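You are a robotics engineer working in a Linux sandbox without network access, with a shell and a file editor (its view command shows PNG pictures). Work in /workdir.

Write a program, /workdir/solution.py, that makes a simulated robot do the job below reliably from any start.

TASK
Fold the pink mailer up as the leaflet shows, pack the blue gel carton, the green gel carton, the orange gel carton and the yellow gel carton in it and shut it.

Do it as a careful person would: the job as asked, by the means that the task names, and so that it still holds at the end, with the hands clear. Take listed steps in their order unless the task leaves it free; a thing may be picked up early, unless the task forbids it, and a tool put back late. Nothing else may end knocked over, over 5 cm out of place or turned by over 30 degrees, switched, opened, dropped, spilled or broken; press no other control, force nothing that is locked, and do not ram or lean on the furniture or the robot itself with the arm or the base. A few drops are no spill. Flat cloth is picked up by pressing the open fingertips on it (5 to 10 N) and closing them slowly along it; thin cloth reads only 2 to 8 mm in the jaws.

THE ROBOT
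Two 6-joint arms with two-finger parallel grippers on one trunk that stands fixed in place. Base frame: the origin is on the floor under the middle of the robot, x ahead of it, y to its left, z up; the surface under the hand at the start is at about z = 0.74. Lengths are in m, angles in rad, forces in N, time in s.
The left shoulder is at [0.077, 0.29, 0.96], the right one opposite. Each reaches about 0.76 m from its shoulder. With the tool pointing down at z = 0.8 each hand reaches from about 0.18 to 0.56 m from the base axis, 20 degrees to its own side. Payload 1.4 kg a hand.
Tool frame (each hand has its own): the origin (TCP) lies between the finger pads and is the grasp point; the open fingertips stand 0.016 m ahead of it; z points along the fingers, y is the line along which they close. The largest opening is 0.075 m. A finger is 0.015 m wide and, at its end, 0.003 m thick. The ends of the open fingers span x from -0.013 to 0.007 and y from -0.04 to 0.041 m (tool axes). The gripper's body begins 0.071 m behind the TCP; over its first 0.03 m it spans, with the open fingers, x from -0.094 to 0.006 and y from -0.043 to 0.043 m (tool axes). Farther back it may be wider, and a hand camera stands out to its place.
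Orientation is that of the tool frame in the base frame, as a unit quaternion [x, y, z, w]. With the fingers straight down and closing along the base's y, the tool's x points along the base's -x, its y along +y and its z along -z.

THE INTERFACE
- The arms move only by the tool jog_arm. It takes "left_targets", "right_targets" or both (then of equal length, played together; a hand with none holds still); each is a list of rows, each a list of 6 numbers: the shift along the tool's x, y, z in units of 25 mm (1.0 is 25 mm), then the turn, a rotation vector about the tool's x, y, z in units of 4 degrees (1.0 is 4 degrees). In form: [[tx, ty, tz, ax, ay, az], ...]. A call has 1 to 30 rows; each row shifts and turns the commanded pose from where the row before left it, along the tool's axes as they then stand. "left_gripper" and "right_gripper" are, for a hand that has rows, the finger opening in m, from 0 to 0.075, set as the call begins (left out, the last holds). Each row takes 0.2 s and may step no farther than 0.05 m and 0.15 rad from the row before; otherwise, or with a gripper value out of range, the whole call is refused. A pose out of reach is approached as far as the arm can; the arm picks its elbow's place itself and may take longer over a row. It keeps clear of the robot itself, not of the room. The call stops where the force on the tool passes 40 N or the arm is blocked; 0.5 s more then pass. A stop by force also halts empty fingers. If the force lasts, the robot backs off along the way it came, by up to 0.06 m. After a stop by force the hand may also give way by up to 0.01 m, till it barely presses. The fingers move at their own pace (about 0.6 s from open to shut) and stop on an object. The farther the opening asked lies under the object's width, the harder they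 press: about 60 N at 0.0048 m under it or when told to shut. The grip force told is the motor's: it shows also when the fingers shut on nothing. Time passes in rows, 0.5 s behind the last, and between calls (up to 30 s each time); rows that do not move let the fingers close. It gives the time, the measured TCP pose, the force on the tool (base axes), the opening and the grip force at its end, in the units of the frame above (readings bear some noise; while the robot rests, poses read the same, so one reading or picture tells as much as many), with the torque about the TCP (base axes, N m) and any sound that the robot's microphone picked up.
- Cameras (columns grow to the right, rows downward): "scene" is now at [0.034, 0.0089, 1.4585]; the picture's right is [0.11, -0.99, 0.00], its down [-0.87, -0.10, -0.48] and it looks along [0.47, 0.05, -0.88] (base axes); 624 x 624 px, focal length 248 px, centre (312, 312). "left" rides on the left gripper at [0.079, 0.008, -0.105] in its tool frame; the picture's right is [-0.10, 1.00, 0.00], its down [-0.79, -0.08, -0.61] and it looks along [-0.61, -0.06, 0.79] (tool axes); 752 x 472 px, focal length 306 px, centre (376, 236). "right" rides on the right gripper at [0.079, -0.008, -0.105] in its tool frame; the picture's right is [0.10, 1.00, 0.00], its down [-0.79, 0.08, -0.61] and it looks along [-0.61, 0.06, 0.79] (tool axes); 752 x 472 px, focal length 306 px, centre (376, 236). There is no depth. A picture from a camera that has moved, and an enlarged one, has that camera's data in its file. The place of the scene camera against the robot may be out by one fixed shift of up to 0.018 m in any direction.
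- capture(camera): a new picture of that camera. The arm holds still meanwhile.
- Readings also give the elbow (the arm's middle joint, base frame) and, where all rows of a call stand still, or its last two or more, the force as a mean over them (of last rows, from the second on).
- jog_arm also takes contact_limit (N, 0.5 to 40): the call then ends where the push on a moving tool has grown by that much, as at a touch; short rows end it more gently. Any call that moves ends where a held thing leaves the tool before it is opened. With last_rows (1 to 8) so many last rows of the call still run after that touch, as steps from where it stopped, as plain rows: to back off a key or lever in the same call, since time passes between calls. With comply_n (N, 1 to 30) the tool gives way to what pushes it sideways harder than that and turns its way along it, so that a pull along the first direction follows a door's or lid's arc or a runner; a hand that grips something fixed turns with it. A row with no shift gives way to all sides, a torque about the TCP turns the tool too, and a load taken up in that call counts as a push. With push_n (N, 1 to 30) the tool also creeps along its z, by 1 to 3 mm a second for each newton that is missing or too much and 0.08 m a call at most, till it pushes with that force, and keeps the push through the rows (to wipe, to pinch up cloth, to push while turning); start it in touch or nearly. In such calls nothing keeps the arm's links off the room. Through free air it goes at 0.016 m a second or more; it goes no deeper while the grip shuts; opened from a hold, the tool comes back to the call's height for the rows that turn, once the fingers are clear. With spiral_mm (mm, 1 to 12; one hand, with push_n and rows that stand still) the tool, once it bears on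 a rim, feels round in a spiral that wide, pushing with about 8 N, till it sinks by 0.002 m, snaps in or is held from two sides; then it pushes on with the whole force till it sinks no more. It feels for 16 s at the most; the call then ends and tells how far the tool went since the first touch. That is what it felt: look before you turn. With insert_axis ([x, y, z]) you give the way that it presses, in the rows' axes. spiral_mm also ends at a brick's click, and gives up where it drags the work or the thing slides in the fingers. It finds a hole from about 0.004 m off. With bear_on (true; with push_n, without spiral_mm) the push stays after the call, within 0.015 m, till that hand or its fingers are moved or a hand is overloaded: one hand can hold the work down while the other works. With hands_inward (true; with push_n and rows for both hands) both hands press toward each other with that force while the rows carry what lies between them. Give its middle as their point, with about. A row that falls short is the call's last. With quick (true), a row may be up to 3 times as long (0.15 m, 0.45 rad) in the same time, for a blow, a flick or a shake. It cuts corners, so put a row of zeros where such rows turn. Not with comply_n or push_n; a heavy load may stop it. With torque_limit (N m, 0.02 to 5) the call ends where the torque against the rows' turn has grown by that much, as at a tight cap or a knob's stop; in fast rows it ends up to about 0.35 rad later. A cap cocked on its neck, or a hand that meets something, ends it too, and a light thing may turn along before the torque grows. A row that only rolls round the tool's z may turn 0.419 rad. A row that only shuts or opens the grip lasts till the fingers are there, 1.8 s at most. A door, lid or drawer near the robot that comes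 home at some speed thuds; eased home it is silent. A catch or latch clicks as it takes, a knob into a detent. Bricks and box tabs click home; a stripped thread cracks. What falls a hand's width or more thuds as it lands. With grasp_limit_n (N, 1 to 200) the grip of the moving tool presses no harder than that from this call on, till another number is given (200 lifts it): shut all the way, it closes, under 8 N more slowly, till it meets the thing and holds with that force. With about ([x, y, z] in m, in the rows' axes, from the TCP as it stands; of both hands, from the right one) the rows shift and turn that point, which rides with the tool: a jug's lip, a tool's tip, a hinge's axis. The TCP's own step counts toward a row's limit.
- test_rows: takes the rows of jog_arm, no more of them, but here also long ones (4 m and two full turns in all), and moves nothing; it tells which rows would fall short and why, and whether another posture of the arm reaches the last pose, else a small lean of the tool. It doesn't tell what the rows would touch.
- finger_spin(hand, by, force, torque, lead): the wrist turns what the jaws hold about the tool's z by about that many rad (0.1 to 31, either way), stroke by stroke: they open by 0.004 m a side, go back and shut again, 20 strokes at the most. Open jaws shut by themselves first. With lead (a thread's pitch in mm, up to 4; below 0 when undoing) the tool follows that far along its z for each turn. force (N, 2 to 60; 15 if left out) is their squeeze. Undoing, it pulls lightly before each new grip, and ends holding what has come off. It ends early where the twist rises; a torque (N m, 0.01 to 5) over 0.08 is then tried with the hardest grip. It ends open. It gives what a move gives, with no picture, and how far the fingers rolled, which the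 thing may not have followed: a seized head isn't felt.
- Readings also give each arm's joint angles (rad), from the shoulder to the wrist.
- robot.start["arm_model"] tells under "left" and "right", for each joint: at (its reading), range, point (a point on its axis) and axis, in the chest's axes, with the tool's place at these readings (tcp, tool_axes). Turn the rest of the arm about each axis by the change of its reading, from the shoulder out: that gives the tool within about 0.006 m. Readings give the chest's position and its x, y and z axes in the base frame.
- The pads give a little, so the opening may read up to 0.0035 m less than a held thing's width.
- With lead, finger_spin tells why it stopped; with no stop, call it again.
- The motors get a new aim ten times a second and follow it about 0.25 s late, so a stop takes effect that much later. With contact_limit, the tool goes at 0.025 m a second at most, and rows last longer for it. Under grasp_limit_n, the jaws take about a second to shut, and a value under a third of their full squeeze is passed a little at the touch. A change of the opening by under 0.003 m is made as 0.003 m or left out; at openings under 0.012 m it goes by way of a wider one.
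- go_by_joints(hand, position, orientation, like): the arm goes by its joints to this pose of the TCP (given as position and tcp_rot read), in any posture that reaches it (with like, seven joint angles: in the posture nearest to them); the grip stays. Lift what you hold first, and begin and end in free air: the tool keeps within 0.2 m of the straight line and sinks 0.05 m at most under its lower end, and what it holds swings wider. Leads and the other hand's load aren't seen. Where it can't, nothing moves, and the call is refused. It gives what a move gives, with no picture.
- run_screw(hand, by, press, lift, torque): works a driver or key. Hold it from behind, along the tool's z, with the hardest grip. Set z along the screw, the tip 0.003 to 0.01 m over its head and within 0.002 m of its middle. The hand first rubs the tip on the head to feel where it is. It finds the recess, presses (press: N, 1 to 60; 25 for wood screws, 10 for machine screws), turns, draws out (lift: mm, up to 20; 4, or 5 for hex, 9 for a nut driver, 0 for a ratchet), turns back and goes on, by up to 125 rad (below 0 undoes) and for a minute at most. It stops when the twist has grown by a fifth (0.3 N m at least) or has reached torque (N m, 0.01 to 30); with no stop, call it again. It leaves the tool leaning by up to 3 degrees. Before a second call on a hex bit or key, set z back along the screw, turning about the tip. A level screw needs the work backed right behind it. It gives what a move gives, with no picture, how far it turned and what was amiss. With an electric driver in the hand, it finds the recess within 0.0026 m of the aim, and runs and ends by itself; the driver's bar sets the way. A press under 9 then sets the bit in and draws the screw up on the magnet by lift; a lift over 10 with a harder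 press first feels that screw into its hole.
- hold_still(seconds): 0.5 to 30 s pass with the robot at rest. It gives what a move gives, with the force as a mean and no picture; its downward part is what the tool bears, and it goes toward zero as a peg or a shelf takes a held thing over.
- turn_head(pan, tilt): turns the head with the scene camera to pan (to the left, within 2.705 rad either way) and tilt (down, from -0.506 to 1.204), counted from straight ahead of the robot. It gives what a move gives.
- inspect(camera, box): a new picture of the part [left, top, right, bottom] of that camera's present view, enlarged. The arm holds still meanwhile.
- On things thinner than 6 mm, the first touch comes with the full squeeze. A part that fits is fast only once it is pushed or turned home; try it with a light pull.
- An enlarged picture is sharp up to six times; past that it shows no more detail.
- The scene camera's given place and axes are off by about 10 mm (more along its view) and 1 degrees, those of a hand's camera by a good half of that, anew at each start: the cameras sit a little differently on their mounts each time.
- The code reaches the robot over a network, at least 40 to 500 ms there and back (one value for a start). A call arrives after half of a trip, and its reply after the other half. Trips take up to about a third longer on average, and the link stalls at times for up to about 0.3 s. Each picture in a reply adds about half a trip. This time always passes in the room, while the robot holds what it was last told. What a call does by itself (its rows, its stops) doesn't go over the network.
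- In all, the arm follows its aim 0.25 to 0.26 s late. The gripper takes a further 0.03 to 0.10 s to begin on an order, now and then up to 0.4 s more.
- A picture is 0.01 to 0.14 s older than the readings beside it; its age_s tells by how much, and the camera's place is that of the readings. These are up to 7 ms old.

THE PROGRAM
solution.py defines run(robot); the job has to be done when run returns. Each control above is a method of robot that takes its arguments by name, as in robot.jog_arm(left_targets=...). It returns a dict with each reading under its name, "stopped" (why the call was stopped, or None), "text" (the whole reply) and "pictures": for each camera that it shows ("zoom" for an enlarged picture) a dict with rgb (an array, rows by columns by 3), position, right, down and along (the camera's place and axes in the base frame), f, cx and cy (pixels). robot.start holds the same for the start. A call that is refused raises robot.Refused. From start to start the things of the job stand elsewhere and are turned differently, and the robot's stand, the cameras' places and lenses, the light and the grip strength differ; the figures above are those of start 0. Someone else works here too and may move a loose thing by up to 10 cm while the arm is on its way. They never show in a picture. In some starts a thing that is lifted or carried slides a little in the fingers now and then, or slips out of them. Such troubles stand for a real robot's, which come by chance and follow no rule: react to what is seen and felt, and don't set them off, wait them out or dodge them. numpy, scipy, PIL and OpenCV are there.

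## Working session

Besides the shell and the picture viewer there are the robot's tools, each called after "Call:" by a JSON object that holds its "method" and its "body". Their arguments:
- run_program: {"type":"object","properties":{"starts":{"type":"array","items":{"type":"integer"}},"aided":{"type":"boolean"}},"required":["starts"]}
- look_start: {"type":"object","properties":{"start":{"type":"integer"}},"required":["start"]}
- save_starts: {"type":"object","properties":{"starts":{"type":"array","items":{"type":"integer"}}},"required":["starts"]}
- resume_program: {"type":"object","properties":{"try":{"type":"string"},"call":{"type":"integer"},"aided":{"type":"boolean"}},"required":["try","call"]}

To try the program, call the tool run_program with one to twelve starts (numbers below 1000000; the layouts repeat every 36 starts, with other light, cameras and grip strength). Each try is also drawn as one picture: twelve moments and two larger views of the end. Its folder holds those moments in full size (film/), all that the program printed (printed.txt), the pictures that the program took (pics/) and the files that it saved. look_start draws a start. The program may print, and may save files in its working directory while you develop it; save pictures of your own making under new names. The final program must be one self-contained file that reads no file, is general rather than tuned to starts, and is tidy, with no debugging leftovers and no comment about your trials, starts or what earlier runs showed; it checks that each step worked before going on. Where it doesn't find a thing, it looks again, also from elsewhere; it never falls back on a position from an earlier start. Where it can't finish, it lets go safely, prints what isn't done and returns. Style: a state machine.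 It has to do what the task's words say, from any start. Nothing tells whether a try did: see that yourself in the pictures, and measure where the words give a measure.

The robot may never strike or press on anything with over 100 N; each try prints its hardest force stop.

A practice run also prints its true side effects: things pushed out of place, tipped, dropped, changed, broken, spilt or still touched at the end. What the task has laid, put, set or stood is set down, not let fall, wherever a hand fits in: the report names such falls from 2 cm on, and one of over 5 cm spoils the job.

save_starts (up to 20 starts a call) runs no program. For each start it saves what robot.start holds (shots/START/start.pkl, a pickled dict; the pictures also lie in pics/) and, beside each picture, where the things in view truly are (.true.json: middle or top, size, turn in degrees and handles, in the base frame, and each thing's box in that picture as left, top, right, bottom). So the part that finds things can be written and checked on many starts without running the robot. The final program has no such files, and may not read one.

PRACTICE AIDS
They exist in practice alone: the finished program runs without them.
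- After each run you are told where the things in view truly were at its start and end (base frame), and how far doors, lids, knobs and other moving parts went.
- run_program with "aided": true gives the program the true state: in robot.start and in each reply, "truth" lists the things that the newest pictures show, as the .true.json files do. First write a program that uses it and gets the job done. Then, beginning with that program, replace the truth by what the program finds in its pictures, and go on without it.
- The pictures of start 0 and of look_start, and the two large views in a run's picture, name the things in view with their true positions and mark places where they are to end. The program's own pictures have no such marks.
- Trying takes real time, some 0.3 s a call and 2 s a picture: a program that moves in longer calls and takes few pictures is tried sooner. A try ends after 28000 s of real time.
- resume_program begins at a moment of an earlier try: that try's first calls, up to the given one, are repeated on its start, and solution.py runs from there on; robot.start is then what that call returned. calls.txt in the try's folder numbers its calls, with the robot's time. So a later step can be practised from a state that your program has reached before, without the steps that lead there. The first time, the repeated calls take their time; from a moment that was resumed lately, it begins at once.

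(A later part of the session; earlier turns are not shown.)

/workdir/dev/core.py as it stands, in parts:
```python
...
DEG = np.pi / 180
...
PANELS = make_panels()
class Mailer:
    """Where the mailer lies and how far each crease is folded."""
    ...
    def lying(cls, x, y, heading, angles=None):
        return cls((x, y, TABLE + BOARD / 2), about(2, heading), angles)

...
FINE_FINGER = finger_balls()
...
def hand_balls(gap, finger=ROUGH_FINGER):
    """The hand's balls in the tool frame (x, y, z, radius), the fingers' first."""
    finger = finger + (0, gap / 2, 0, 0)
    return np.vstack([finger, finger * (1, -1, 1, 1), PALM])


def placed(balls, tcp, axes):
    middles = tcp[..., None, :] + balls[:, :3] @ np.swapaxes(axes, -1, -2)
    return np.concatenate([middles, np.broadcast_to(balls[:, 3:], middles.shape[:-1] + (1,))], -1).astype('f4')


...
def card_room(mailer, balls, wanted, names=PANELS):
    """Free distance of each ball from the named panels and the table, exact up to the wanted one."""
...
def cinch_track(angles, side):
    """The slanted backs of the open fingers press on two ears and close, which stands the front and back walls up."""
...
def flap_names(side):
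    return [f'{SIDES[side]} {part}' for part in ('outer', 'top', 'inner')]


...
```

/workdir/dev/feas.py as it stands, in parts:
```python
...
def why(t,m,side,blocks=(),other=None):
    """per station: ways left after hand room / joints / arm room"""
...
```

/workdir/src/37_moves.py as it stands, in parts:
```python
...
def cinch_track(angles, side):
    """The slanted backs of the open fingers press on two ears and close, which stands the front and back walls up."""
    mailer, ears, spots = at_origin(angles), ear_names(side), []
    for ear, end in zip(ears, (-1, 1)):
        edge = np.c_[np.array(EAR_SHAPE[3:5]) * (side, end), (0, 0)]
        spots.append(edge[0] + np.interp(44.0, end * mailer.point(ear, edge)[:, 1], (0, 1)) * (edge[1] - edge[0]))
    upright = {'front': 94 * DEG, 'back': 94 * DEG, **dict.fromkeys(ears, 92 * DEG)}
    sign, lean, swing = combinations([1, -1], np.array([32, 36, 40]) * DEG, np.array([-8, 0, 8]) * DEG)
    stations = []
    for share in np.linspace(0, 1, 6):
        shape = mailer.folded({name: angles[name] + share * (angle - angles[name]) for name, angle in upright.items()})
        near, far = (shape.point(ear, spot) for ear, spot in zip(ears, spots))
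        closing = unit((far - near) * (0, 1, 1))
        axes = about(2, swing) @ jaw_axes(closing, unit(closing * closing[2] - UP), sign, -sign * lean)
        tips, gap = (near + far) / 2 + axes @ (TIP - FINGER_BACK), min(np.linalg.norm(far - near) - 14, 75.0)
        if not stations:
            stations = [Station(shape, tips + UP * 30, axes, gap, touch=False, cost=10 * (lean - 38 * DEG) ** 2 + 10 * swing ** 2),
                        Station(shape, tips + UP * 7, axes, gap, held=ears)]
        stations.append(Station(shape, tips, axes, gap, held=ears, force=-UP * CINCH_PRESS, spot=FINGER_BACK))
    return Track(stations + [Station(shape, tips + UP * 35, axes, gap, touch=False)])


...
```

```bash
cd /workdir; cat src/60_hands.py exp/common.py exp/a.py; cat dev/feas.py dev/f3.py
```

```text
# ---------------------------------------------------------------- carrying out the tracks

PARKED = np.array([1.2, 0.1, 1.7, 1.3, 0.0, 0.0])


class Hands:
    """Takes the arms along their plans."""

    def __init__(self, body):
        self.body, self.mailer, self.blocks = body, None, []

    def arm(self, plan):
        return self.body.arms[plan.side < 0]

    def go(self, arm, q, load=None, room=32.0):
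        scene = Scene(self.mailer, self.blocks, self.body.other(arm).balls(), load)
        self.body.move(arm, timed(find_path(scene, arm.side, arm.opening, arm.aim, q, room), scene, arm.side, arm.opening))

    def park(self, arm):
        parked = PARKED * (arm.side, 1, 1, 1, 1, 1)
        if abs(arm.aim - parked).max() > 0.05:
            self.go(arm, parked)

    def slide(self, arm, corners, step=8.0, **options):
        """Take the fingertips along straight lines from where they are through some postures."""
        self.body.move(arm, straight([arm.aim, *corners], arm.side, step)[0], **options)

    def stay(self, arm, rows, force=None, spot=TIP, **options):
        self.body.move(arm, [arm.aim] * rows, force, spot, **options)

    def draw_back(self, arm, distance):
        tcp, axes = tool_pose(arm.aim, arm.side)
        q = joints_for(tcp - distance * axes[:, 2], axes, arm.side)
        self.slide(arm, [q if joint_room(q) > 0 else joints_for(tcp + distance * UP, axes, arm.side)])

    def reach(self, plan):
        """Bring an arm to the second station of its plan."""
        arm = self.arm(plan)
        arm.opening = plan.track.stations[0].gap
        self.go(arm, plan.q[0])
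        self.slide(arm, plan.q[1:2], grasp_limit_n=200)
        self.body.settle(arm)
        return arm

    def pry(self, plan):
        """Lift a flat panel by its edge far enough to leave it standing off the table."""
        arm, body, facts = self.reach(plan), self.body, plan.track.facts
        panel, width, inner = PANELS[facts['name']], facts['width'], facts['inner'][plan.ways[0]]
        tcp, axes = tool_pose(plan.q[2], arm.side)
        rolls = np.arange(0, facts['top'] + BOARD / width, 1.5 * DEG)
        path = arm.posture(tcp + axes @ (TIP + inner),
                           turn(np.multiply.outer(rolls, self.mailer.way(panel.parent, panel.axis))) @ axes, TIP + inner)
        presses = np.outer(pry_press(facts['squeeze'], rolls), -UP)
        press = presses[0]
        body.move(arm, [plan.q[2]] * 3, press / 4, TIP - 0.3 * inner)
        arm.opening = width - 1
        self.stay(arm, 2, press / 4, TIP - 0.3 * inner)
        self.stay(arm, 4, np.outer([0.4, 0.7, 1, 1], press), TIP + 0.2 * inner)
        arm.opening = width - 16
        self.stay(arm, 4, press, TIP + 0.2 * inner, grasp_limit_n=facts['squeeze'])
        self.stay(arm, 3, press, TIP + np.outer([0.5, 0.8, 1], inner))
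        self.note('shut', arm)  #DBG
        for part in np.array_split(np.arange(len(path)), 3):
            if arm.gap > arm.opening + 0.8:
                body.move(arm, path[part], presses[part], TIP + inner)
                press = presses[part[-1]]
                self.note('roll', arm)  #DBG
        if arm.gap > arm.opening + 0.8:
            body.wait(6)
        self.stay(arm, 5, np.outer([0.8, 0.6, 0.4, 0.2, 0.1], press), TIP + inner)
        arm.opening = min(arm.gap + 6, 75.0)
        self.stay(arm, 2)
        self.draw_back(arm, 35.0)
        self.note('off', arm)  #DBG

    def pushes(self, plan, first, last, step=4.0):
        """Postures, forces and their spots for the rows from one station of a plan to another."""
        stations, ways = plan.track.stations[first:last + 1], plan.ways[first:last + 1]
        path, progress = straight(plan.q[np.r_[first:last + 1, last]], plan.side, step, step * 0.6 * DEG)
        forces = [np.zeros(3) if station.force is None else self.mailer.axes @ station.force for station in stations]
        return path, between(forces, progress), between([s.spot[way] for s, way in zip(stations, ways)], progress)

    def follow(self, plan, first, last, **options):
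        self.body.move(self.arm(plan), *self.pushes(plan, first, last), **options)
        self.note('at %d' % last, self.arm(plan))  #DBG

    def steer(self, plan, first, last, rows=5):
        """Follow stations in short moves, and after each make up for what the card has pushed the arm aside."""
        arm, (path, forces, spots) = self.arm(plan), self.pushes(plan, first, last)
        start, end = (plan.track.stations[k].gap for k in (first, last))
        count = min(len(path), max(1 + len(path) // (rows + 1), int(abs(end - start) / 5)))
        for part in np.array_split(np.arange(len(path)), count):
            gap = start + (end - start) * (part.mean() + 1) / len(path)
            arm.opening = 0.0 if gap < 6 else max(gap, 12.5)
            self.body.move(arm, path[part], forces[part], spots[part])
            arm.correct()
        self.note('at %d' % last, arm)  #DBG

    def relax(self, arm):
        for share in (0.5, 0.0):
            arm.bias = share * arm.bias
            self.stay(arm, 1)

    def pinch(self, arm, q, force=200):
        """Shut the fingers on a panel while going to a posture."""
        arm.opening = 0.0
        self.body.move(arm, np.r_[np.linspace(arm.aim, q, 4)[1:], [q] * 3], grasp_limit_n=force)
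        self.note('pinch', arm)  #DBG
        if not 0.3 * BOARD < arm.gap < 3 * BOARD:
            raise Trouble('the fingers missed the card')

    def overfold(self, plan, holder=None, force=200):
        """Pinch a wall and fold it far over, wait till its crease has given, bring it back and let go."""
        if holder:
            self.hold(holder)
        arm, top = self.reach(plan), len(plan.q) - 6
        self.pinch(arm, plan.q[2], force)
        for k in range(2, top, 2):
            self.follow(plan, k, min(k + 2, top))
        self.body.wait(9)
        self.note('held', arm, True)  #DBG
        self.follow(plan, top, top + 4)
        arm.opening = plan.track.stations[-1].gap
        self.stay(arm, 2)
        self.slide(arm, plan.q[-1:])
        self.note('off', arm)  #DBG
        if holder:
            self.unhold(holder)

    def hold(self, plan):
        """Press the mailer down, and follow the stations that are left with the same force."""
        arm, stations = self.reach(plan), plan.track.stations
        across, force, spot = self.mailer.axes[:, 0], stations[2].force, stations[2].spot[plan.ways[2]]
        self.slide(arm, plan.q[2:3], 4.0)
        self.note('touch', arm)  #DBG
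        self.stay(arm, 6, np.outer([0.15, 0.3, 0.5, 0.75, 1, 1], force), spot)
        self.note('hold', arm, arm.name)  #DBG
        for k in range(3, len(stations) - 1):
            force = force + across * np.clip(0.2 * (arm.lag @ across), -1, 1)
            arm.opening = stations[k].gap
            self.body.move(arm, plan.q[k], force, spot)
            self.note('cinch', arm)  #DBG

    def unhold(self, plan):
        arm, station = self.arm(plan), plan.track.stations[2]
        self.stay(arm, 5, np.outer([0.75, 0.5, 0.3, 0.15, 0], station.force), station.spot[plan.ways[2]])
        self.slide(arm, plan.q[-1:])

    def stroke(self, plan, holder):
        """Push a panel far over with the fingertips and wait till its crease has given."""
        self.hold(holder)
        arm, top = self.reach(plan), len(plan.q) - 5
        for k in range(1, top, 3):
            self.steer(plan, k, min(k + 3, top))
        for _ in range(3):
            self.body.wait(2)
            arm.correct()
            self.stay(arm, 1, *[part[-1] for part in self.pushes(plan, top, top)[1:]])
        self.note('held', arm, True)  #DBG
        self.steer(plan, top, top + 3)
        self.relax(arm)
        self.slide(arm, plan.q[-1:])
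        self.unhold(holder)

    def roll(self, plan, holder):
        """Roll a side flap over the ears and squeeze the double wall till its tabs have clicked."""
        self.hold(holder)
        arm, stations = self.reach(plan), plan.track.stations
        self.note('near', arm, arm.name)  #DBG
        for k in range(1, len(stations) - 3):
            self.steer(plan, k, k + 1)
            if np.linalg.norm(arm.lag) > 15:
                raise Trouble('the side wall is stuck')
        arm.opening = 0.0
        self.stay(arm, 3)
        self.note('squeezed', arm, arm.name)  #DBG
        self.relax(arm)
        self.body.wait(3)
        self.note('waited', arm)  #DBG
        arm.opening = stations[-1].gap
        self.stay(arm, 2)
        self.note('open', arm)  #DBG
        self.slide(arm, plan.q[-1:])
        self.unhold(holder)

    def drag(self, plan, end):
        """Take the mailer by its front wall and slide it over the table."""
        arm = self.reach(plan)
        self.pinch(arm, plan.q[2])
        self.slide(arm, plan.q[3:-2], 6.0)
        self.body.settle(arm)
        self.mailer, arm.opening = end, plan.track.stations[-1].gap
        self.stay(arm, 2)
        self.note('dragged', arm)  #DBG
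        self.slide(arm, plan.q[-1:])
import pickle
np.set_printoptions(suppress=True,precision=1,linewidth=200)
CAL7={'left':([0.75,-0.16,0.75,-0.67,-1.69,0.77],[-1.8,8.24,6.56],[0.07,0.05,-0.29]),'right':([0.62,0.39,-1.41,1.72,-2.81,1.28],[0.89,-0.66,3.35],[0.26,0.22,0.41])}
TRUE_NAMES={'front':'front wall','back':'back wall','tuck':'tuck flap'}
def true_name(n):
    n=TRUE_NAMES.get(n,n).replace('outer','outer wall').replace('inner','inner wall').replace(' top',' wall top').replace(' wing',' lid wing')
    return 'pink mailer '+n
KNOWN={}
def true_mailer(truth):
    for t in truth: KNOWN[t['name']]=t
    m=KNOWN['pink mailer']; ang={}
    for n in PANELS:
        t=KNOWN.get(true_name(n))
        if t and 'now' in t: ang[n]=t['now']*DEG
    for w,kids in(('front',['left front ear','right front ear']),('back',['left back ear','right back ear'])):
        v=[np.arcsin(min(1,abs(t['axis'][2]))) if abs(t['axis'][2])<.7 else np.arccos(np.hypot(*t['axis'][:2])) for t in truth if t['name'] in map(true_name,kids) and 'axis' in t]
        if v and true_name(w) not in [t['name'] for t in truth] and ang.get(w,0)<88*DEG: ang[w]=np.mean(v); KNOWN[true_name(w)]={'now':ang[w]/DEG}; truth.append({'name':true_name(w),'now':ang[w]/DEG})
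    yaw=m['yaw']*DEG
    ts=[t for t in truth if 'pivot' in t and t['name'] in map(true_name,('front','back','left outer','right outer'))]
    c=np.array(m['centre'][:2])*1000
    if len(ts)>=3:
        nom={true_name('front'):(0,-66.5),true_name('back'):(0,66.5),true_name('left outer'):(-108.3,0),true_name('right outer'):(108.3,0)}
        A=np.array([nom[t['name']] for t in ts]+[(0,0)]); B=np.array([t['pivot'][:2] for t in ts]+[m['centre'][:2]])*1000
        a,b=A-A.mean(0),B-B.mean(0); y2=np.arctan2((a[:,0]*b[:,1]-a[:,1]*b[:,0]).sum(),(a*b).sum())
        if abs(np.angle(np.exp(1j*(y2-yaw))))<DEG: yaw=y2; c=B.mean(0)-about(2,yaw)[:2,:2]@A.mean(0)
    return Mailer.lying(*c,yaw,ang)
class Lab(Hands):
    def __init__(s,robot,cal=CAL7):
        s.robot=robot; b=Body(robot); Hands.__init__(s,b); s.mock='Mock' in str(robot)
        for arm in b.arms:
            arm.offsets=np.array(cal[arm.name][0])*DEG; arm.aim=arm.q
        truth=robot.capture(camera='scene')['truth']
        s.mailer=true_mailer(robot.start.get('truth',[])+truth)
        s.blocks=[Block(np.array(t['centre'])*1000,(100,60,45),t['yaw']*DEG) for t in truth if 'gel carton' in t['name']]
        for arm in b.arms: b.anchor(arm,arm.reading)
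    def angles(s,m,tr=None):
        seen=None if tr is None else {t['name'] for t in tr}; old=getattr(s,'shown',{})
        ks=[k for k,v in m.angles.items() if (abs(v)>1.5*DEG if tr is None else true_name(k) in seen and abs(v-old.get(k,0))>0.6*DEG)]
        s.shown={**old,**{k:m.angles[k] for k in ks}}
        return ' '.join('%s=%.0f'%(k.replace('left ','L').replace('right ','R').replace(' ear','E'),m.angles[k]/DEG) for k in ks)
    def note(s,tag,arm,pic=False):
        r=s.body.reply; tr=s.robot.capture(camera='scene' if pic is True else pic)['truth'] if pic else r.get('truth',[]); m=true_mailer(tr)
        t,R=tool_pose(arm.aim,arm.side); A=about(2,s.mailer.heading); c=np.array(KNOWN['pink mailer']['centre'])*1000
        f=lambda v:' '.join('%.0f'%x for x in v@A)
        print(f' {tag:8s}{arm.name[0]} t{r["t"]:.0f} gap {arm.gap:.1f} lag',f(arm.point()-t-R@TIP),'rot',f(turn_vector(arm.pose[1]@R.T)/DEG),'F',f(np.linalg.lstsq(spot_rates(arm.q,arm.side,TIP)/(STICTION*STIFFNESS)[:,None],(arm.command-arm.reading)/STICTION,rcond=None)[0]),'|',s.angles(m,tr),'| moved',f(c-s.mailer.place),'%.0f'%((m.heading-s.mailer.heading)/DEG),*[l for l in r['text'].splitlines() if 'sound' in l.lower() or 'click' in l.lower()])
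    def clear(s,expect={}):
        for arm in s.body.arms: s.park(arm)
        tr=s.robot.capture(camera='scene')['truth']; s.mailer=true_mailer(tr); seen={t['name'] for t in tr}
        guess={k:v for k,v in expect.items() if true_name(k) not in seen}
        for k,v in guess.items(): KNOWN[true_name(k)]={'now':v}
        s.mailer=s.mailer.folded({k:v*DEG for k,v in guess.items()}); s.mailer=s.mailer.folded({k:0.0 for k,v in s.mailer.angles.items() if abs(v)<3*DEG})
        if s.mock: s.expect={**getattr(s,'expect',{}),**{k:v*DEG for k,v in expect.items()}}; s.mailer=s.mailer.folded(s.expect)
        print('seen',s.mailer.place[:2],'lid %.1f'%(s.mailer.heading/DEG+90),s.angles(s.mailer),*(['guessed',list(guess)] if guess else []),'t',s.body.reply['t'])
    def drag_to(s,x,y,lid):
        a=np.array([*s.mailer.place[:2],s.mailer.heading]); b=np.array([x,y,(lid-90)*DEG])
        ms=[Mailer.lying(*p,s.mailer.angles) for p in np.linspace(a,b,6)]
        ps=[drag_track(s.mailer.angles,6).solve(ms[:1]*2+ms+ms[-1:]*2,sd,s.blocks) for sd in(1,-1)]
        s.drag(min([p for p in ps if p],key=lambda p:p.cost),ms[-1])
    def pick(s,options):
        out=[]
        for t,h in options:
            for side in(1,-1):
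                p=solve_pair(t,h,s.mailer,side,s.blocks) if h else (t.solve(s.mailer,side,s.blocks),)
                if p and p[0]: out.append(p)
        if not out: raise Trouble('no plan')
        best=min(out,key=lambda p:sum(x.cost for x in p))
        for p in best:
            k=min(2,len(p.q)-2); t,R=tool_pose(p.q[k],p.side); print('plan',SIDES[-p.side],'cost %.2f'%p.cost,'tip',(t+R@TIP-s.mailer.place)@s.mailer.axes,'z',R[:,2]@s.mailer.axes*10,'x',R[:,0]@s.mailer.axes*10,*(['bend',(p.track.facts['bend'][p.ways]/DEG).round().astype(int)] if 'bend' in p.track.facts else []))
        return best
def run(robot):
    lab=Lab(robot)
    try: lab.clear(); steps(lab)
    except Trouble as e: print('TROUBLE',e)
    finally: pickle.dump(lab.body.log,open('log.pkl','wb'))
def shapes_of(t):
    n=len(t.stations); return [t.stations[i].mailer for i in [0,n//3,n//2,n-5,n-1]]
def grid(us,vs): return [(u,v) for u in us for v in vs]
def steps(lab):
    A=lambda:lab.mailer.angles
    lab.clear({'front':77,'back':73,'right outer':44,'right top':49,'right inner':13,'left inner':19,'right front ear':77,'left front ear':75,'right back ear':76,'left back ear':75})
    for sd,nm in list(SIDES.items())[:1]:
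        o,tp,n=flap_names(sd)
        up={**A(),'front':91*DEG,'back':91*DEG}
        p,h=lab.pick([(roll_track(up,sd,e),cinch_track(A(),-sd)) for e in(1,0.85)])
        real=lab.mailer; lab.hold(h); lab.mailer=real.folded(up); lab.hold=lambda h:None
        lab.roll(p,h); lab.clear({n:90,tp:90,o:90})
import sys,time,pickle; sys.path.insert(0,'/workdir/dev')
from core import *
np.set_printoptions(suppress=True,precision=1,linewidth=200)
def shapes_of(t,idx=None):
    n=len(t.stations); return [t.stations[i].mailer for i in (idx or [0,n//3,n//2,n-5,n-1])]
def grid(us,vs): return [(u,v) for u in us for v in vs]
def steps():
    S={}; A={}
    S['pry back']=[(pry_track({},'back',60.6,[-117.,117],50*DEG),None)]
    S['pry back60']=[(pry_track({},'back',60.6,[-117.,117],62*DEG),None)]
    for rest,first in((20,40),(30,50),(36,56)):
        S[f'back{rest}']=[(wall_track({'back':rest*DEG},'back',nm+' back ear',[(sd*u,v) for u in(112,124) for v in(100,)],-sd*np.arange(-80,81,10)*DEG,first*DEG),None) for sd,nm in SIDES.items()]
    S['pry front']=[(pry_track(A,'front',63,[-90.,-60,-30,0,30,60,90],50*DEG),None)]
    for rest,first in((20,40),(30,50)):
        S[f'front{rest}']=[(wall_track({'front':rest*DEG},'front','front',[(u,-100) for u in(-80,-40,0,40,80)],np.arange(-60,61,15)*DEG,first*DEG),None)]
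    A['back']=83*DEG
    S['pry frontB']=[(pry_track(A,'front',63,[-90.,-60,-30,0,30,60,90],50*DEG),None)]
    S[f'front30B']=[(wall_track({**A,'front':30*DEG},'front','front',[(u,-100) for u in(-80,-40,0,40,80)],np.arange(-60,61,15)*DEG,50*DEG),None)]
    return S
def best(opts,m,blocks=()):
    out=[]
    for t,h in opts:
        for side in(1,-1):
            if h is None:
                p=t.solve(m,side,blocks)
                if p: out.append((p.cost,side))
            else:
                p=solve_pair(t,h,m,side,blocks)
                if p: out.append((p[0].cost+p[1].cost,side))
    return min(out) if out else None
def table(S,places,lids):
    names=list(S)
    print(' '*18,' '.join(f'{n.replace("left","L").replace("right","R").replace("front","F").replace("back","B").replace(" ","")[:7]:>7s}' for n in names))
    for x,y in places:
      for lid in lids:
        m=Mailer.lying(x,y,(lid-90)*DEG); t0=time.time(); row=[]
        for n in names:
            b=best(S[n],m); row.append('   -   ' if b is None else f'{b[0]:6.2f}{"LR"[b[1]<0]}')
        print(f'{x:4d}{y:5d} lid{lid:4d} ',' '.join(row),f'{time.time()-t0:.1f}s',flush=True)
def counts(S):
    for k,o in S.items():
        print(k,[[int(np.isfinite(s.cost).sum()) for s in t.stations]+[int(np.isfinite(t.cost[0]).sum())] for t,h in o],[np.isfinite(h.cost).sum(1)[0] for t,h in o if h])
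if __name__=='__main__':
    S=steps(); counts(S); table(S,[(400,-70),(350,0),(380,80),(340,150),(300,200)],[0,30,60,90])
def why(t,m,side,blocks=(),other=None):
    """per station: ways left after hand room / joints / arm room"""
    out=[]; shift=m.place*(1,1,0); sc=Scene(m,blocks,other)
    for k,s in enumerate(t.stations):
        w=np.flatnonzero(np.isfinite(t.cost[k])); q=joints_for(s.tcp[w]@m.axes.T+shift,m.axes@s.axes[w],side)
        ok=joint_room(q)>LEAST_JOINT_ROOM
        if not ok.any():
            r=np.nan_to_num(np.minimum(q-JOINT_LOW,JOINT_HIGH-q),nan=-9); i=r.min(1).argmax() if len(r) else None
            out.append('none' if i is None else 'far' if r[i].min()==-9 else f'j{r[i].argmin()}'); continue
        c=Track.arm_cost(s,w[ok],sc,side,q[ok]); out.append(f'{ok.sum()}/{np.isfinite(c).sum()}')
    return ' '.join(out)
from feas import *
D=lambda **k:{**dict.fromkeys(PANELS,0.0),**{n.replace('_',' '):v*DEG for n,v in k.items()}}
ears=dict(left_front_ear=75,left_back_ear=75,right_front_ear=75,right_back_ear=75)
for sd,nm in list(SIDES.items())[:1]:
    A=D(front=78,back=73,left_inner=19,right_inner=19,**ears); o,t,n=flap_names(sd); A.update({o:44*DEG,t:49*DEG,n:13*DEG})
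    up={**A,'front':91*DEG,'back':91*DEG}
    rs=[roll_track(up,sd,e) for e in(1,0.85)]; c=cinch_track(A,-sd)
    print(nm,'first: rows x, cols y  (roll/cinch/pair)')
    for lid in(-15,0,15):
        print('lid',lid)
        for x in(340,380,420):
            row=[]
            for y in(-150,-100,-50,0,50,100,150):
                m=Mailer.lying(x,y,(lid-90)*DEG,A)
                a=min([p.cost for p in[r.solve(m,-sd) for r in rs] if p],default=9); b=c.solve(m,sd); b=b.cost if b else 9
                ps=[solve_pair(r,c,m,-sd,[]) for r in rs] if a<9 and b<9 else []
                row.append('%.1f/%.1f/%.1f'%(a,b,min([p[0].cost+p[1].cost for p in ps if p],default=9)))
            print(x,' '.join(row).replace('9.0',' - '))
```

```bash
cd /workdir; cat dev/mock.py; cat build.py
```

```text
"""dry run of solution.py against an ideal arm with no physics"""
import sys,pickle,runpy,copy,time,os; sys.path.insert(0,'/workdir/dev')
import json
from core import *
class Refused(Exception): pass
class Mock:
    Refused=Refused
    def __init__(s,n):
        s.start=pickle.load(open(f'/workdir/shots/{n}/start.pkl','rb'))
        s.start['truth']=json.load(open(f'/workdir/shots/{n}/pics/000_scene.true.json'))['things']
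        s.pose={h:[np.array(s.start[h+'_position'])*1000,Rotation.from_quat(s.start[h+'_tcp_rot']).as_matrix()] for h in('left','right')}
        s.q={h:joints_for(*s.pose[h],sd) for h,sd in(('left',1),('right',-1))}; s.gap={'left':.075,'right':.075}; s.t=0; s.calls=0
    def reply(s):
        r=dict(s.start); r.update(t=s.t,stopped=None,text=''); s.calls+=1
        for h,sd in(('left',1),('right',-1)):
            q=joints_for(*s.pose[h],sd); q=s.q[h]=np.clip(s.q[h],q-STICTION,q+STICTION); r[h+'_joint angles']=[-sd*q[0],q[1],0,q[2],q[3],np.pi/2+sd*q[4],-sd*q[5]]; r[h+'_finger_gap']=s.gap[h]
        return r
    def jog_arm(s,**k):
        for h,sd in(('left',1),('right',-1)):
            rows=k.get(h+'_targets') or []
            assert len(rows)<=30
            for r in np.array(rows):
                assert np.linalg.norm(r[:3])*25<=50 and np.linalg.norm(r[3:])*4*DEG<=0.15,r
                p,R=s.pose[h]; s.pose[h]=[p+R@r[:3]*25,R@turn(r[3:]*4*DEG)]
                q=joints_for(*s.pose[h],sd); s.q[h]=np.clip(s.q[h],q-STICTION,q+STICTION); assert joint_room(q)>-0.002 or (q[2]>0.26 and joint_room(np.r_[q[:2],1,q[3:]])>-0.002),(h,q)
            if h+'_gripper' in k: s.gap[h]=k[h+'_gripper'] or 0.0027; assert 0<=s.gap[h]<=0.075
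        s.t+=0.7+0.2*max(len(k.get(h+'_targets') or []) for h in s.gap); return s.reply()
    def go_by_joints(s,hand,position,orientation,like=None):
        s.pose[hand]=[np.array(position)*1000,Rotation.from_quat(orientation).as_matrix()]; return s.reply()
    def hold_still(s,seconds): s.t+=seconds; return s.reply()
    def turn_head(s,**k): return s.reply()
    def capture(s,camera): return dict(pictures={camera:s.start['pictures'][camera]},truth=s.start['truth'])
    def inspect(s,camera,box): return dict(pictures={'zoom':s.start['pictures'][camera]},truth=s.start['truth'])
if len(sys.argv)>2 and sys.argv[-1][0]=="@":
    POSE=[float(x) for x in sys.argv.pop()[1:].split(",")]; _i=Mock.__init__
    def _init(s,n):
        _i(s,n); s.start["truth"]=[t for t in s.start["truth"] if "pivot" not in t]
        for t in s.start["truth"]:
            if t["name"]=="pink mailer": t["centre"]=[POSE[0]/1000,POSE[1]/1000,.741]; t["yaw"]=POSE[2]-90
    Mock.__init__=_init
if __name__=='__main__':
    os.makedirs('/tmp/mock',exist_ok=True); os.chdir('/tmp/mock')
    for n in sys.argv[1:]:
        t=time.time(); r=Mock(int(n)); runpy.run_path('/workdir/solution.py')['run'](r); print('start',n,'sim',round(r.t),'calls',r.calls,'cpu',round(time.time()-t,1))
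import sys,glob
read=lambda ps,keep: '\n\n'.join(''.join(l for l in open(p) if keep or not l.rstrip().endswith('#DBG')).rstrip()+'\n' for p in ps)
core=sorted(glob.glob('/workdir/src/[0-9]*.py')); final=sys.argv[1:]==['final']
parts=core if final else core+sys.argv[1:]
open('/workdir/solution.py','w').write(read(parts,not final))
open('/workdir/dev/core.py','w').write(read(core,True))
compile(open('/workdir/solution.py').read(),'solution.py','exec')
```

```bash
cd /workdir/dev; cat > f4.py <<'E'
from feas import *
D=lambda **k:{**dict.fromkeys(PANELS,0.0),**{n.replace('_',' '):v*DEG for n,v in k.items()}}
ears=dict(left_front_ear=75,left_back_ear=75,right_front_ear=75,right_back_ear=75)
A=D(front=78,back=73,left_inner=19,right_inner=19,**ears); o,t,n=flap_names(1); A.update({o:44*DEG,t:49*DEG,n:13*DEG})
c=cinch_track(A,-1)
for s in c.stations:
    print(np.isfinite(s.cost).astype(int), round(s.gap,1))
s=c.stations[2]
for w in (4,13):
    print('way',w,'z',s.axes[w][:,2]*10,'x',s.axes[w][:,0]*10,'tcp',s.tcp[w])
    for s in c.stations[1::3]:
        balls=placed(hand_balls(s.gap,FINE_FINGER),s.tcp[w],s.axes[w])
        print({k:(round(float(r.min()),1),int(r.argmin())) for k in PANELS for r in [card_room(s.mailer,balls,12,[k])] if r.min()<10})
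m=Mailer.lying(380,0,-90*DEG,A)
print(why(c,m,1))
E
python3 f4.py
```

```text
[0 0 0 0 0 0 0 0 0 0 1 0 0 0 0 0 0 0] 73.5
[1 1 1 1 1 1 1 1 1 1 1 1 1 1 1 1 1 1] 73.5
[1 1 1 1 1 1 1 1 1 1 1 1 1 1 1 1 1 1] 73.5
[1 1 1 1 1 1 1 1 1 1 1 1 1 1 1 1 1 1] 64.2
[1 1 1 1 1 1 1 1 1 1 1 1 1 1 1 1 1 1] 55.3
[1 1 1 1 1 1 1 1 1 1 1 1 1 1 1 1 1 1] 46.9
[1 1 1 1 1 1 1 1 1 1 1 1 1 1 1 1 1 1] 39.2
[1 1 1 1 1 1 1 1 1 1 1 0 1 1 0 1 1 0] 32.1
[0 1 0 0 1 0 0 0 0 1 1 0 0 1 0 0 0 0] 32.1
way 4 z [ 5.9  0.1 -8.1] x [-8.1  0.  -5.9] tcp [-137.1    0.5  777. ]
{'left front ear': (0.6, 57), 'left back ear': (-0.4, 16)}
{'left front ear': (-1.1, 61), 'left back ear': (-1.8, 20)}
{'base': (8.8, 0), 'front': (8.8, 0), 'back': (8.8, 0), 'lid': (8.8, 0), 'tuck': (8.8, 0), 'right front ear': (8.8, 0), 'right back ear': (8.8, 0), 'right outer': (8.8, 0), 'right top': (8.8, 0), 'right inner': (8.8, 0), 'right wing': (8.8, 0), 'left front ear': (-1.0, 61), 'left back ear': (-0.8, 20), 'left outer': (6.0, 0), 'left top': (8.8, 0), 'left inner': (8.8, 0), 'left wing': (8.3, 84)}
way 13 z [-5.9 -0.5 -8.1] x [ 8.1 -0.4 -5.9] tcp [-81.8  -4.2 766.4]
{'left front ear': (0.8, 16), 'left back ear': (1.6, 61)}
{'left front ear': (-1.0, 20), 'left back ear': (-0.3, 61)}
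{'base': (6.0, 41), 'front': (8.8, 41), 'back': (8.8, 41), 'lid': (8.3, 82), 'tuck': (8.8, 41), 'right front ear': (8.8, 41), 'right back ear': (8.8, 41), 'right outer': (8.8, 41), 'right top': (8.8, 41), 'right inner': (8.8, 41), 'right wing': (8.8, 41), 'left front ear': (-1.0, 20), 'left back ear': (-1.2, 61), 'left outer': (8.8, 41), 'left top': (8.8, 41), 'left inner': (8.8, 41), 'left wing': (8.4, 82)}
j5 j5 j5 j5 j5 j5 j5 j5 j5
```

```bash
cd /workdir; sed -i 's/sign, -sign \* lean)/sign, sign * lean)/' src/37_moves.py; python3 build.py exp/common.py exp/a.py; cd dev; python3 f4.py; python3 f3.py
```

```text
[1 1 1 1 1 1 1 1 1 1 1 1 1 1 1 1 1 1] 73.5
[1 1 1 1 1 1 1 1 1 1 1 1 1 1 1 1 1 1] 73.5
[1 1 1 1 1 1 1 1 1 1 1 1 1 1 1 1 1 1] 73.5
[1 1 1 1 1 1 1 1 1 1 1 1 1 1 1 1 1 1] 64.2
[1 1 1 1 1 1 1 1 1 1 1 1 1 1 1 1 1 1] 55.3
[1 1 1 1 1 1 1 1 1 1 1 1 1 1 1 1 1 1] 46.9
[1 1 1 1 1 1 1 1 1 1 1 1 1 1 1 1 1 1] 39.2
[1 1 0 1 1 0 1 1 0 1 1 1 1 1 1 1 1 1] 32.1
[1 1 0 1 1 0 1 1 0 0 1 1 0 1 1 0 1 1] 32.1
way 4 z [-5.9  0.1 -8.1] x [-8.1 -0.   5.9] tcp [-150.     0.1  818.2]
{'left front ear': (6.4, 61), 'left back ear': (5.8, 20)}
{'left front ear': (0.7, 61), 'left back ear': (0.1, 20)}
{'lid': (9.7, 93), 'left front ear': (0.7, 61), 'left back ear': (0.9, 20)}
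way 13 z [ 5.9 -0.5 -8.1] x [8.1 0.4 5.9] tcp [-68.8  -1.6 807.4]
{'left front ear': (5.9, 20), 'left back ear': (6.4, 61)}
{'left front ear': (0.5, 20), 'left back ear': (1.0, 61)}
{'left front ear': (0.8, 20), 'left back ear': (0.8, 61), 'left wing': (9.7, 91)}
9/9 9/9 9/9 9/9 9/6 9/1 9/1 9/1 8/3
right first: rows x, cols y  (roll/cinch/pair)
lid -15
340  - / - / -   - /0.7/ -   - /0.2/ -   - /0.1/ -   - /0.1/ -   - /0.1/ -   - /0.1/ - 
380  - / - / -   - /0.4/ -   - /0.2/ -   - /0.1/ -   - /0.1/ -   - /0.1/ -   - /0.1/ - 
420 0.0/0.8/0.8 0.0/0.2/0.3 0.0/0.2/0.2 0.0/0.1/0.2 0.0/0.1/0.1 0.0/0.1/0.1 0.0/0.1/0.1
lid 0
340  - / - / -   - / - / -   - / - / -  0.3/ - / -  0.1/0.2/0.3 0.0/0.1/0.2 0.0/0.1/0.2
380 0.0/ - / -  0.0/ - / -  0.0/ - / -  0.0/0.7/0.7 0.0/0.2/0.2 0.0/0.1/0.1 0.0/0.1/0.1
420 0.0/ - / -  0.0/ - / -  0.0/ - / -  0.0/0.5/0.5 0.0/0.2/0.3 0.0/0.1/0.2 0.0/0.1/0.1
lid 15
340 0.0/ - / -  0.0/ - / -  0.0/ - / -  0.0/ - / -  0.0/ - / -  0.0/0.5/0.5 0.0/0.2/0.2
380 0.0/ - / -  0.0/ - / -  0.0/ - / -  0.0/ - / -  0.0/ - / -  0.0/0.5/0.5 0.0/0.2/0.2
420 0.0/ - / -  0.0/ - / -  0.0/ - / -  0.0/ - / -  0.0/ - / -  0.0/0.5/0.5 0.0/0.2/0.2
```

```bash
cd /workdir; python3 dev/mock.py 7 @380,0,0 2>&1 | tail -30
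```

```text
seen [380.   0.] lid 0.0  t 7.6000000000000005
seen [380.   0.] lid 0.0 front=77 back=73 RfrontE=77 RbackE=76 Router=44 Rtop=49 Rinner=13 LfrontE=75 LbackE=75 Linner=19 guessed ['front', 'back', 'right outer', 'right top', 'right inner', 'left inner', 'right front ear', 'left front ear', 'right back ear', 'left back ear'] t 7.6000000000000005
plan right cost 0.01 tip [163.8 -20.   67.7] z [-7.2  4.1 -5.6] x [-3.2 -9.1 -2.5]
plan left cost 0.73 tip [-71.2  -0.   67. ] z [ 6.4  0.  -7.7] x [ 7.7 -0.   6.4]
 touch   l t15 gap 74.0 lag 0 -0 0 rot -0 -0 -0 F 2 0 -1 |  | moved 0 0 -0 0
 hold    l t17 gap 74.0 lag -17 -19 -35 rot -4 7 1 F 1 -0 -2 |  | moved 0 0 -0 0
 cinch   l t18 gap 64.4 lag -16 -21 -36 rot -5 7 1 F 2 0 -1 |  | moved 0 0 -0 0
 cinch   l t19 gap 55.3 lag -14 -21 -34 rot -4 7 0 F 1 0 -1 |  | moved 0 0 -0 0
 cinch   l t20 gap 46.7 lag -11 -21 -32 rot -4 6 -0 F 1 0 -1 |  | moved 0 0 -0 0
 cinch   l t21 gap 38.7 lag -8 -20 -30 rot -4 5 -0 F 1 -0 -1 |  | moved 0 0 -0 0
 cinch   l t21 gap 31.4 lag -5 -19 -28 rot -3 4 -1 F 1 -0 -0 |  | moved 0 0 -0 0
 near    r t27 gap 44.0 lag 0 -0 -0 rot -0 -0 -0 F -2 1 -2 |  | moved 0 0 -0 0
 at 2    r t29 gap 44.0 lag 0 -0 -0 rot -0 -0 -0 F -2 1 -2 |  | moved 0 0 -0 0
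 at 3    r t32 gap 44.0 lag -1 -2 -1 rot -0 0 0 F -1 1 -1 |  | moved 0 0 -0 0
 at 4    r t34 gap 43.0 lag -1 -2 -1 rot -0 0 0 F -2 1 -1 |  | moved 0 0 -0 0
 at 5    r t36 gap 42.5 lag -3 -1 2 rot 0 1 1 F -1 0 -1 |  | moved 0 0 -0 0
 at 6    r t37 gap 41.8 lag -5 1 4 rot 0 1 1 F -0 0 -1 |  | moved 0 0 -0 0
 at 7    r t40 gap 43.6 lag 4 -3 -4 rot -1 -1 -0 F -1 0 -2 |  | moved 0 0 -0 0
 at 8    r t41 gap 43.6 lag 6 -4 -5 rot -1 -1 -0 F 0 0 -1 |  | moved 0 0 -0 0
 at 9    r t43 gap 42.1 lag 5 -3 -4 rot -1 -1 -0 F 0 -0 1 |  | moved 0 0 -0 0
 at 10   r t45 gap 40.4 lag -1 3 3 rot 1 0 -0 F -0 1 -3 |  | moved 0 0 -0 0
 at 11   r t46 gap 38.7 lag -2 4 3 rot 1 0 -0 F -0 1 -4 |  | moved 0 0 -0 0
 at 12   r t47 gap 32.5 lag 0 4 2 rot 1 0 -0 F -0 1 -4 |  | moved 0 0 -0 0
 at 13   r t50 gap 12.6 lag -1 3 2 rot 1 0 -0 F -0 1 -5 |  | moved 0 0 -0 0
 squeezedr t51 gap 2.7 lag 0 2 1 rot 0 0 -0 F -0 1 -4 |  | moved 0 0 -0 0
 waited  r t56 gap 2.7 lag 0 1 0 rot 0 0 -0 F -0 1 -4 |  | moved 0 0 -0 0
 open    r t57 gap 30.0 lag 0 1 0 rot 0 0 -0 F -0 1 -4 |  | moved 0 0 -0 0
seen [380.   0.] lid 0.0 front=77 back=73 RfrontE=77 RbackE=76 Router=90 Rtop=90 Rinner=90 LfrontE=75 LbackE=75 Linner=19 guessed ['right inner', 'right top', 'right outer'] t 76.39999999999998
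start 7 sim 76 calls 43 cpu 1.2
```

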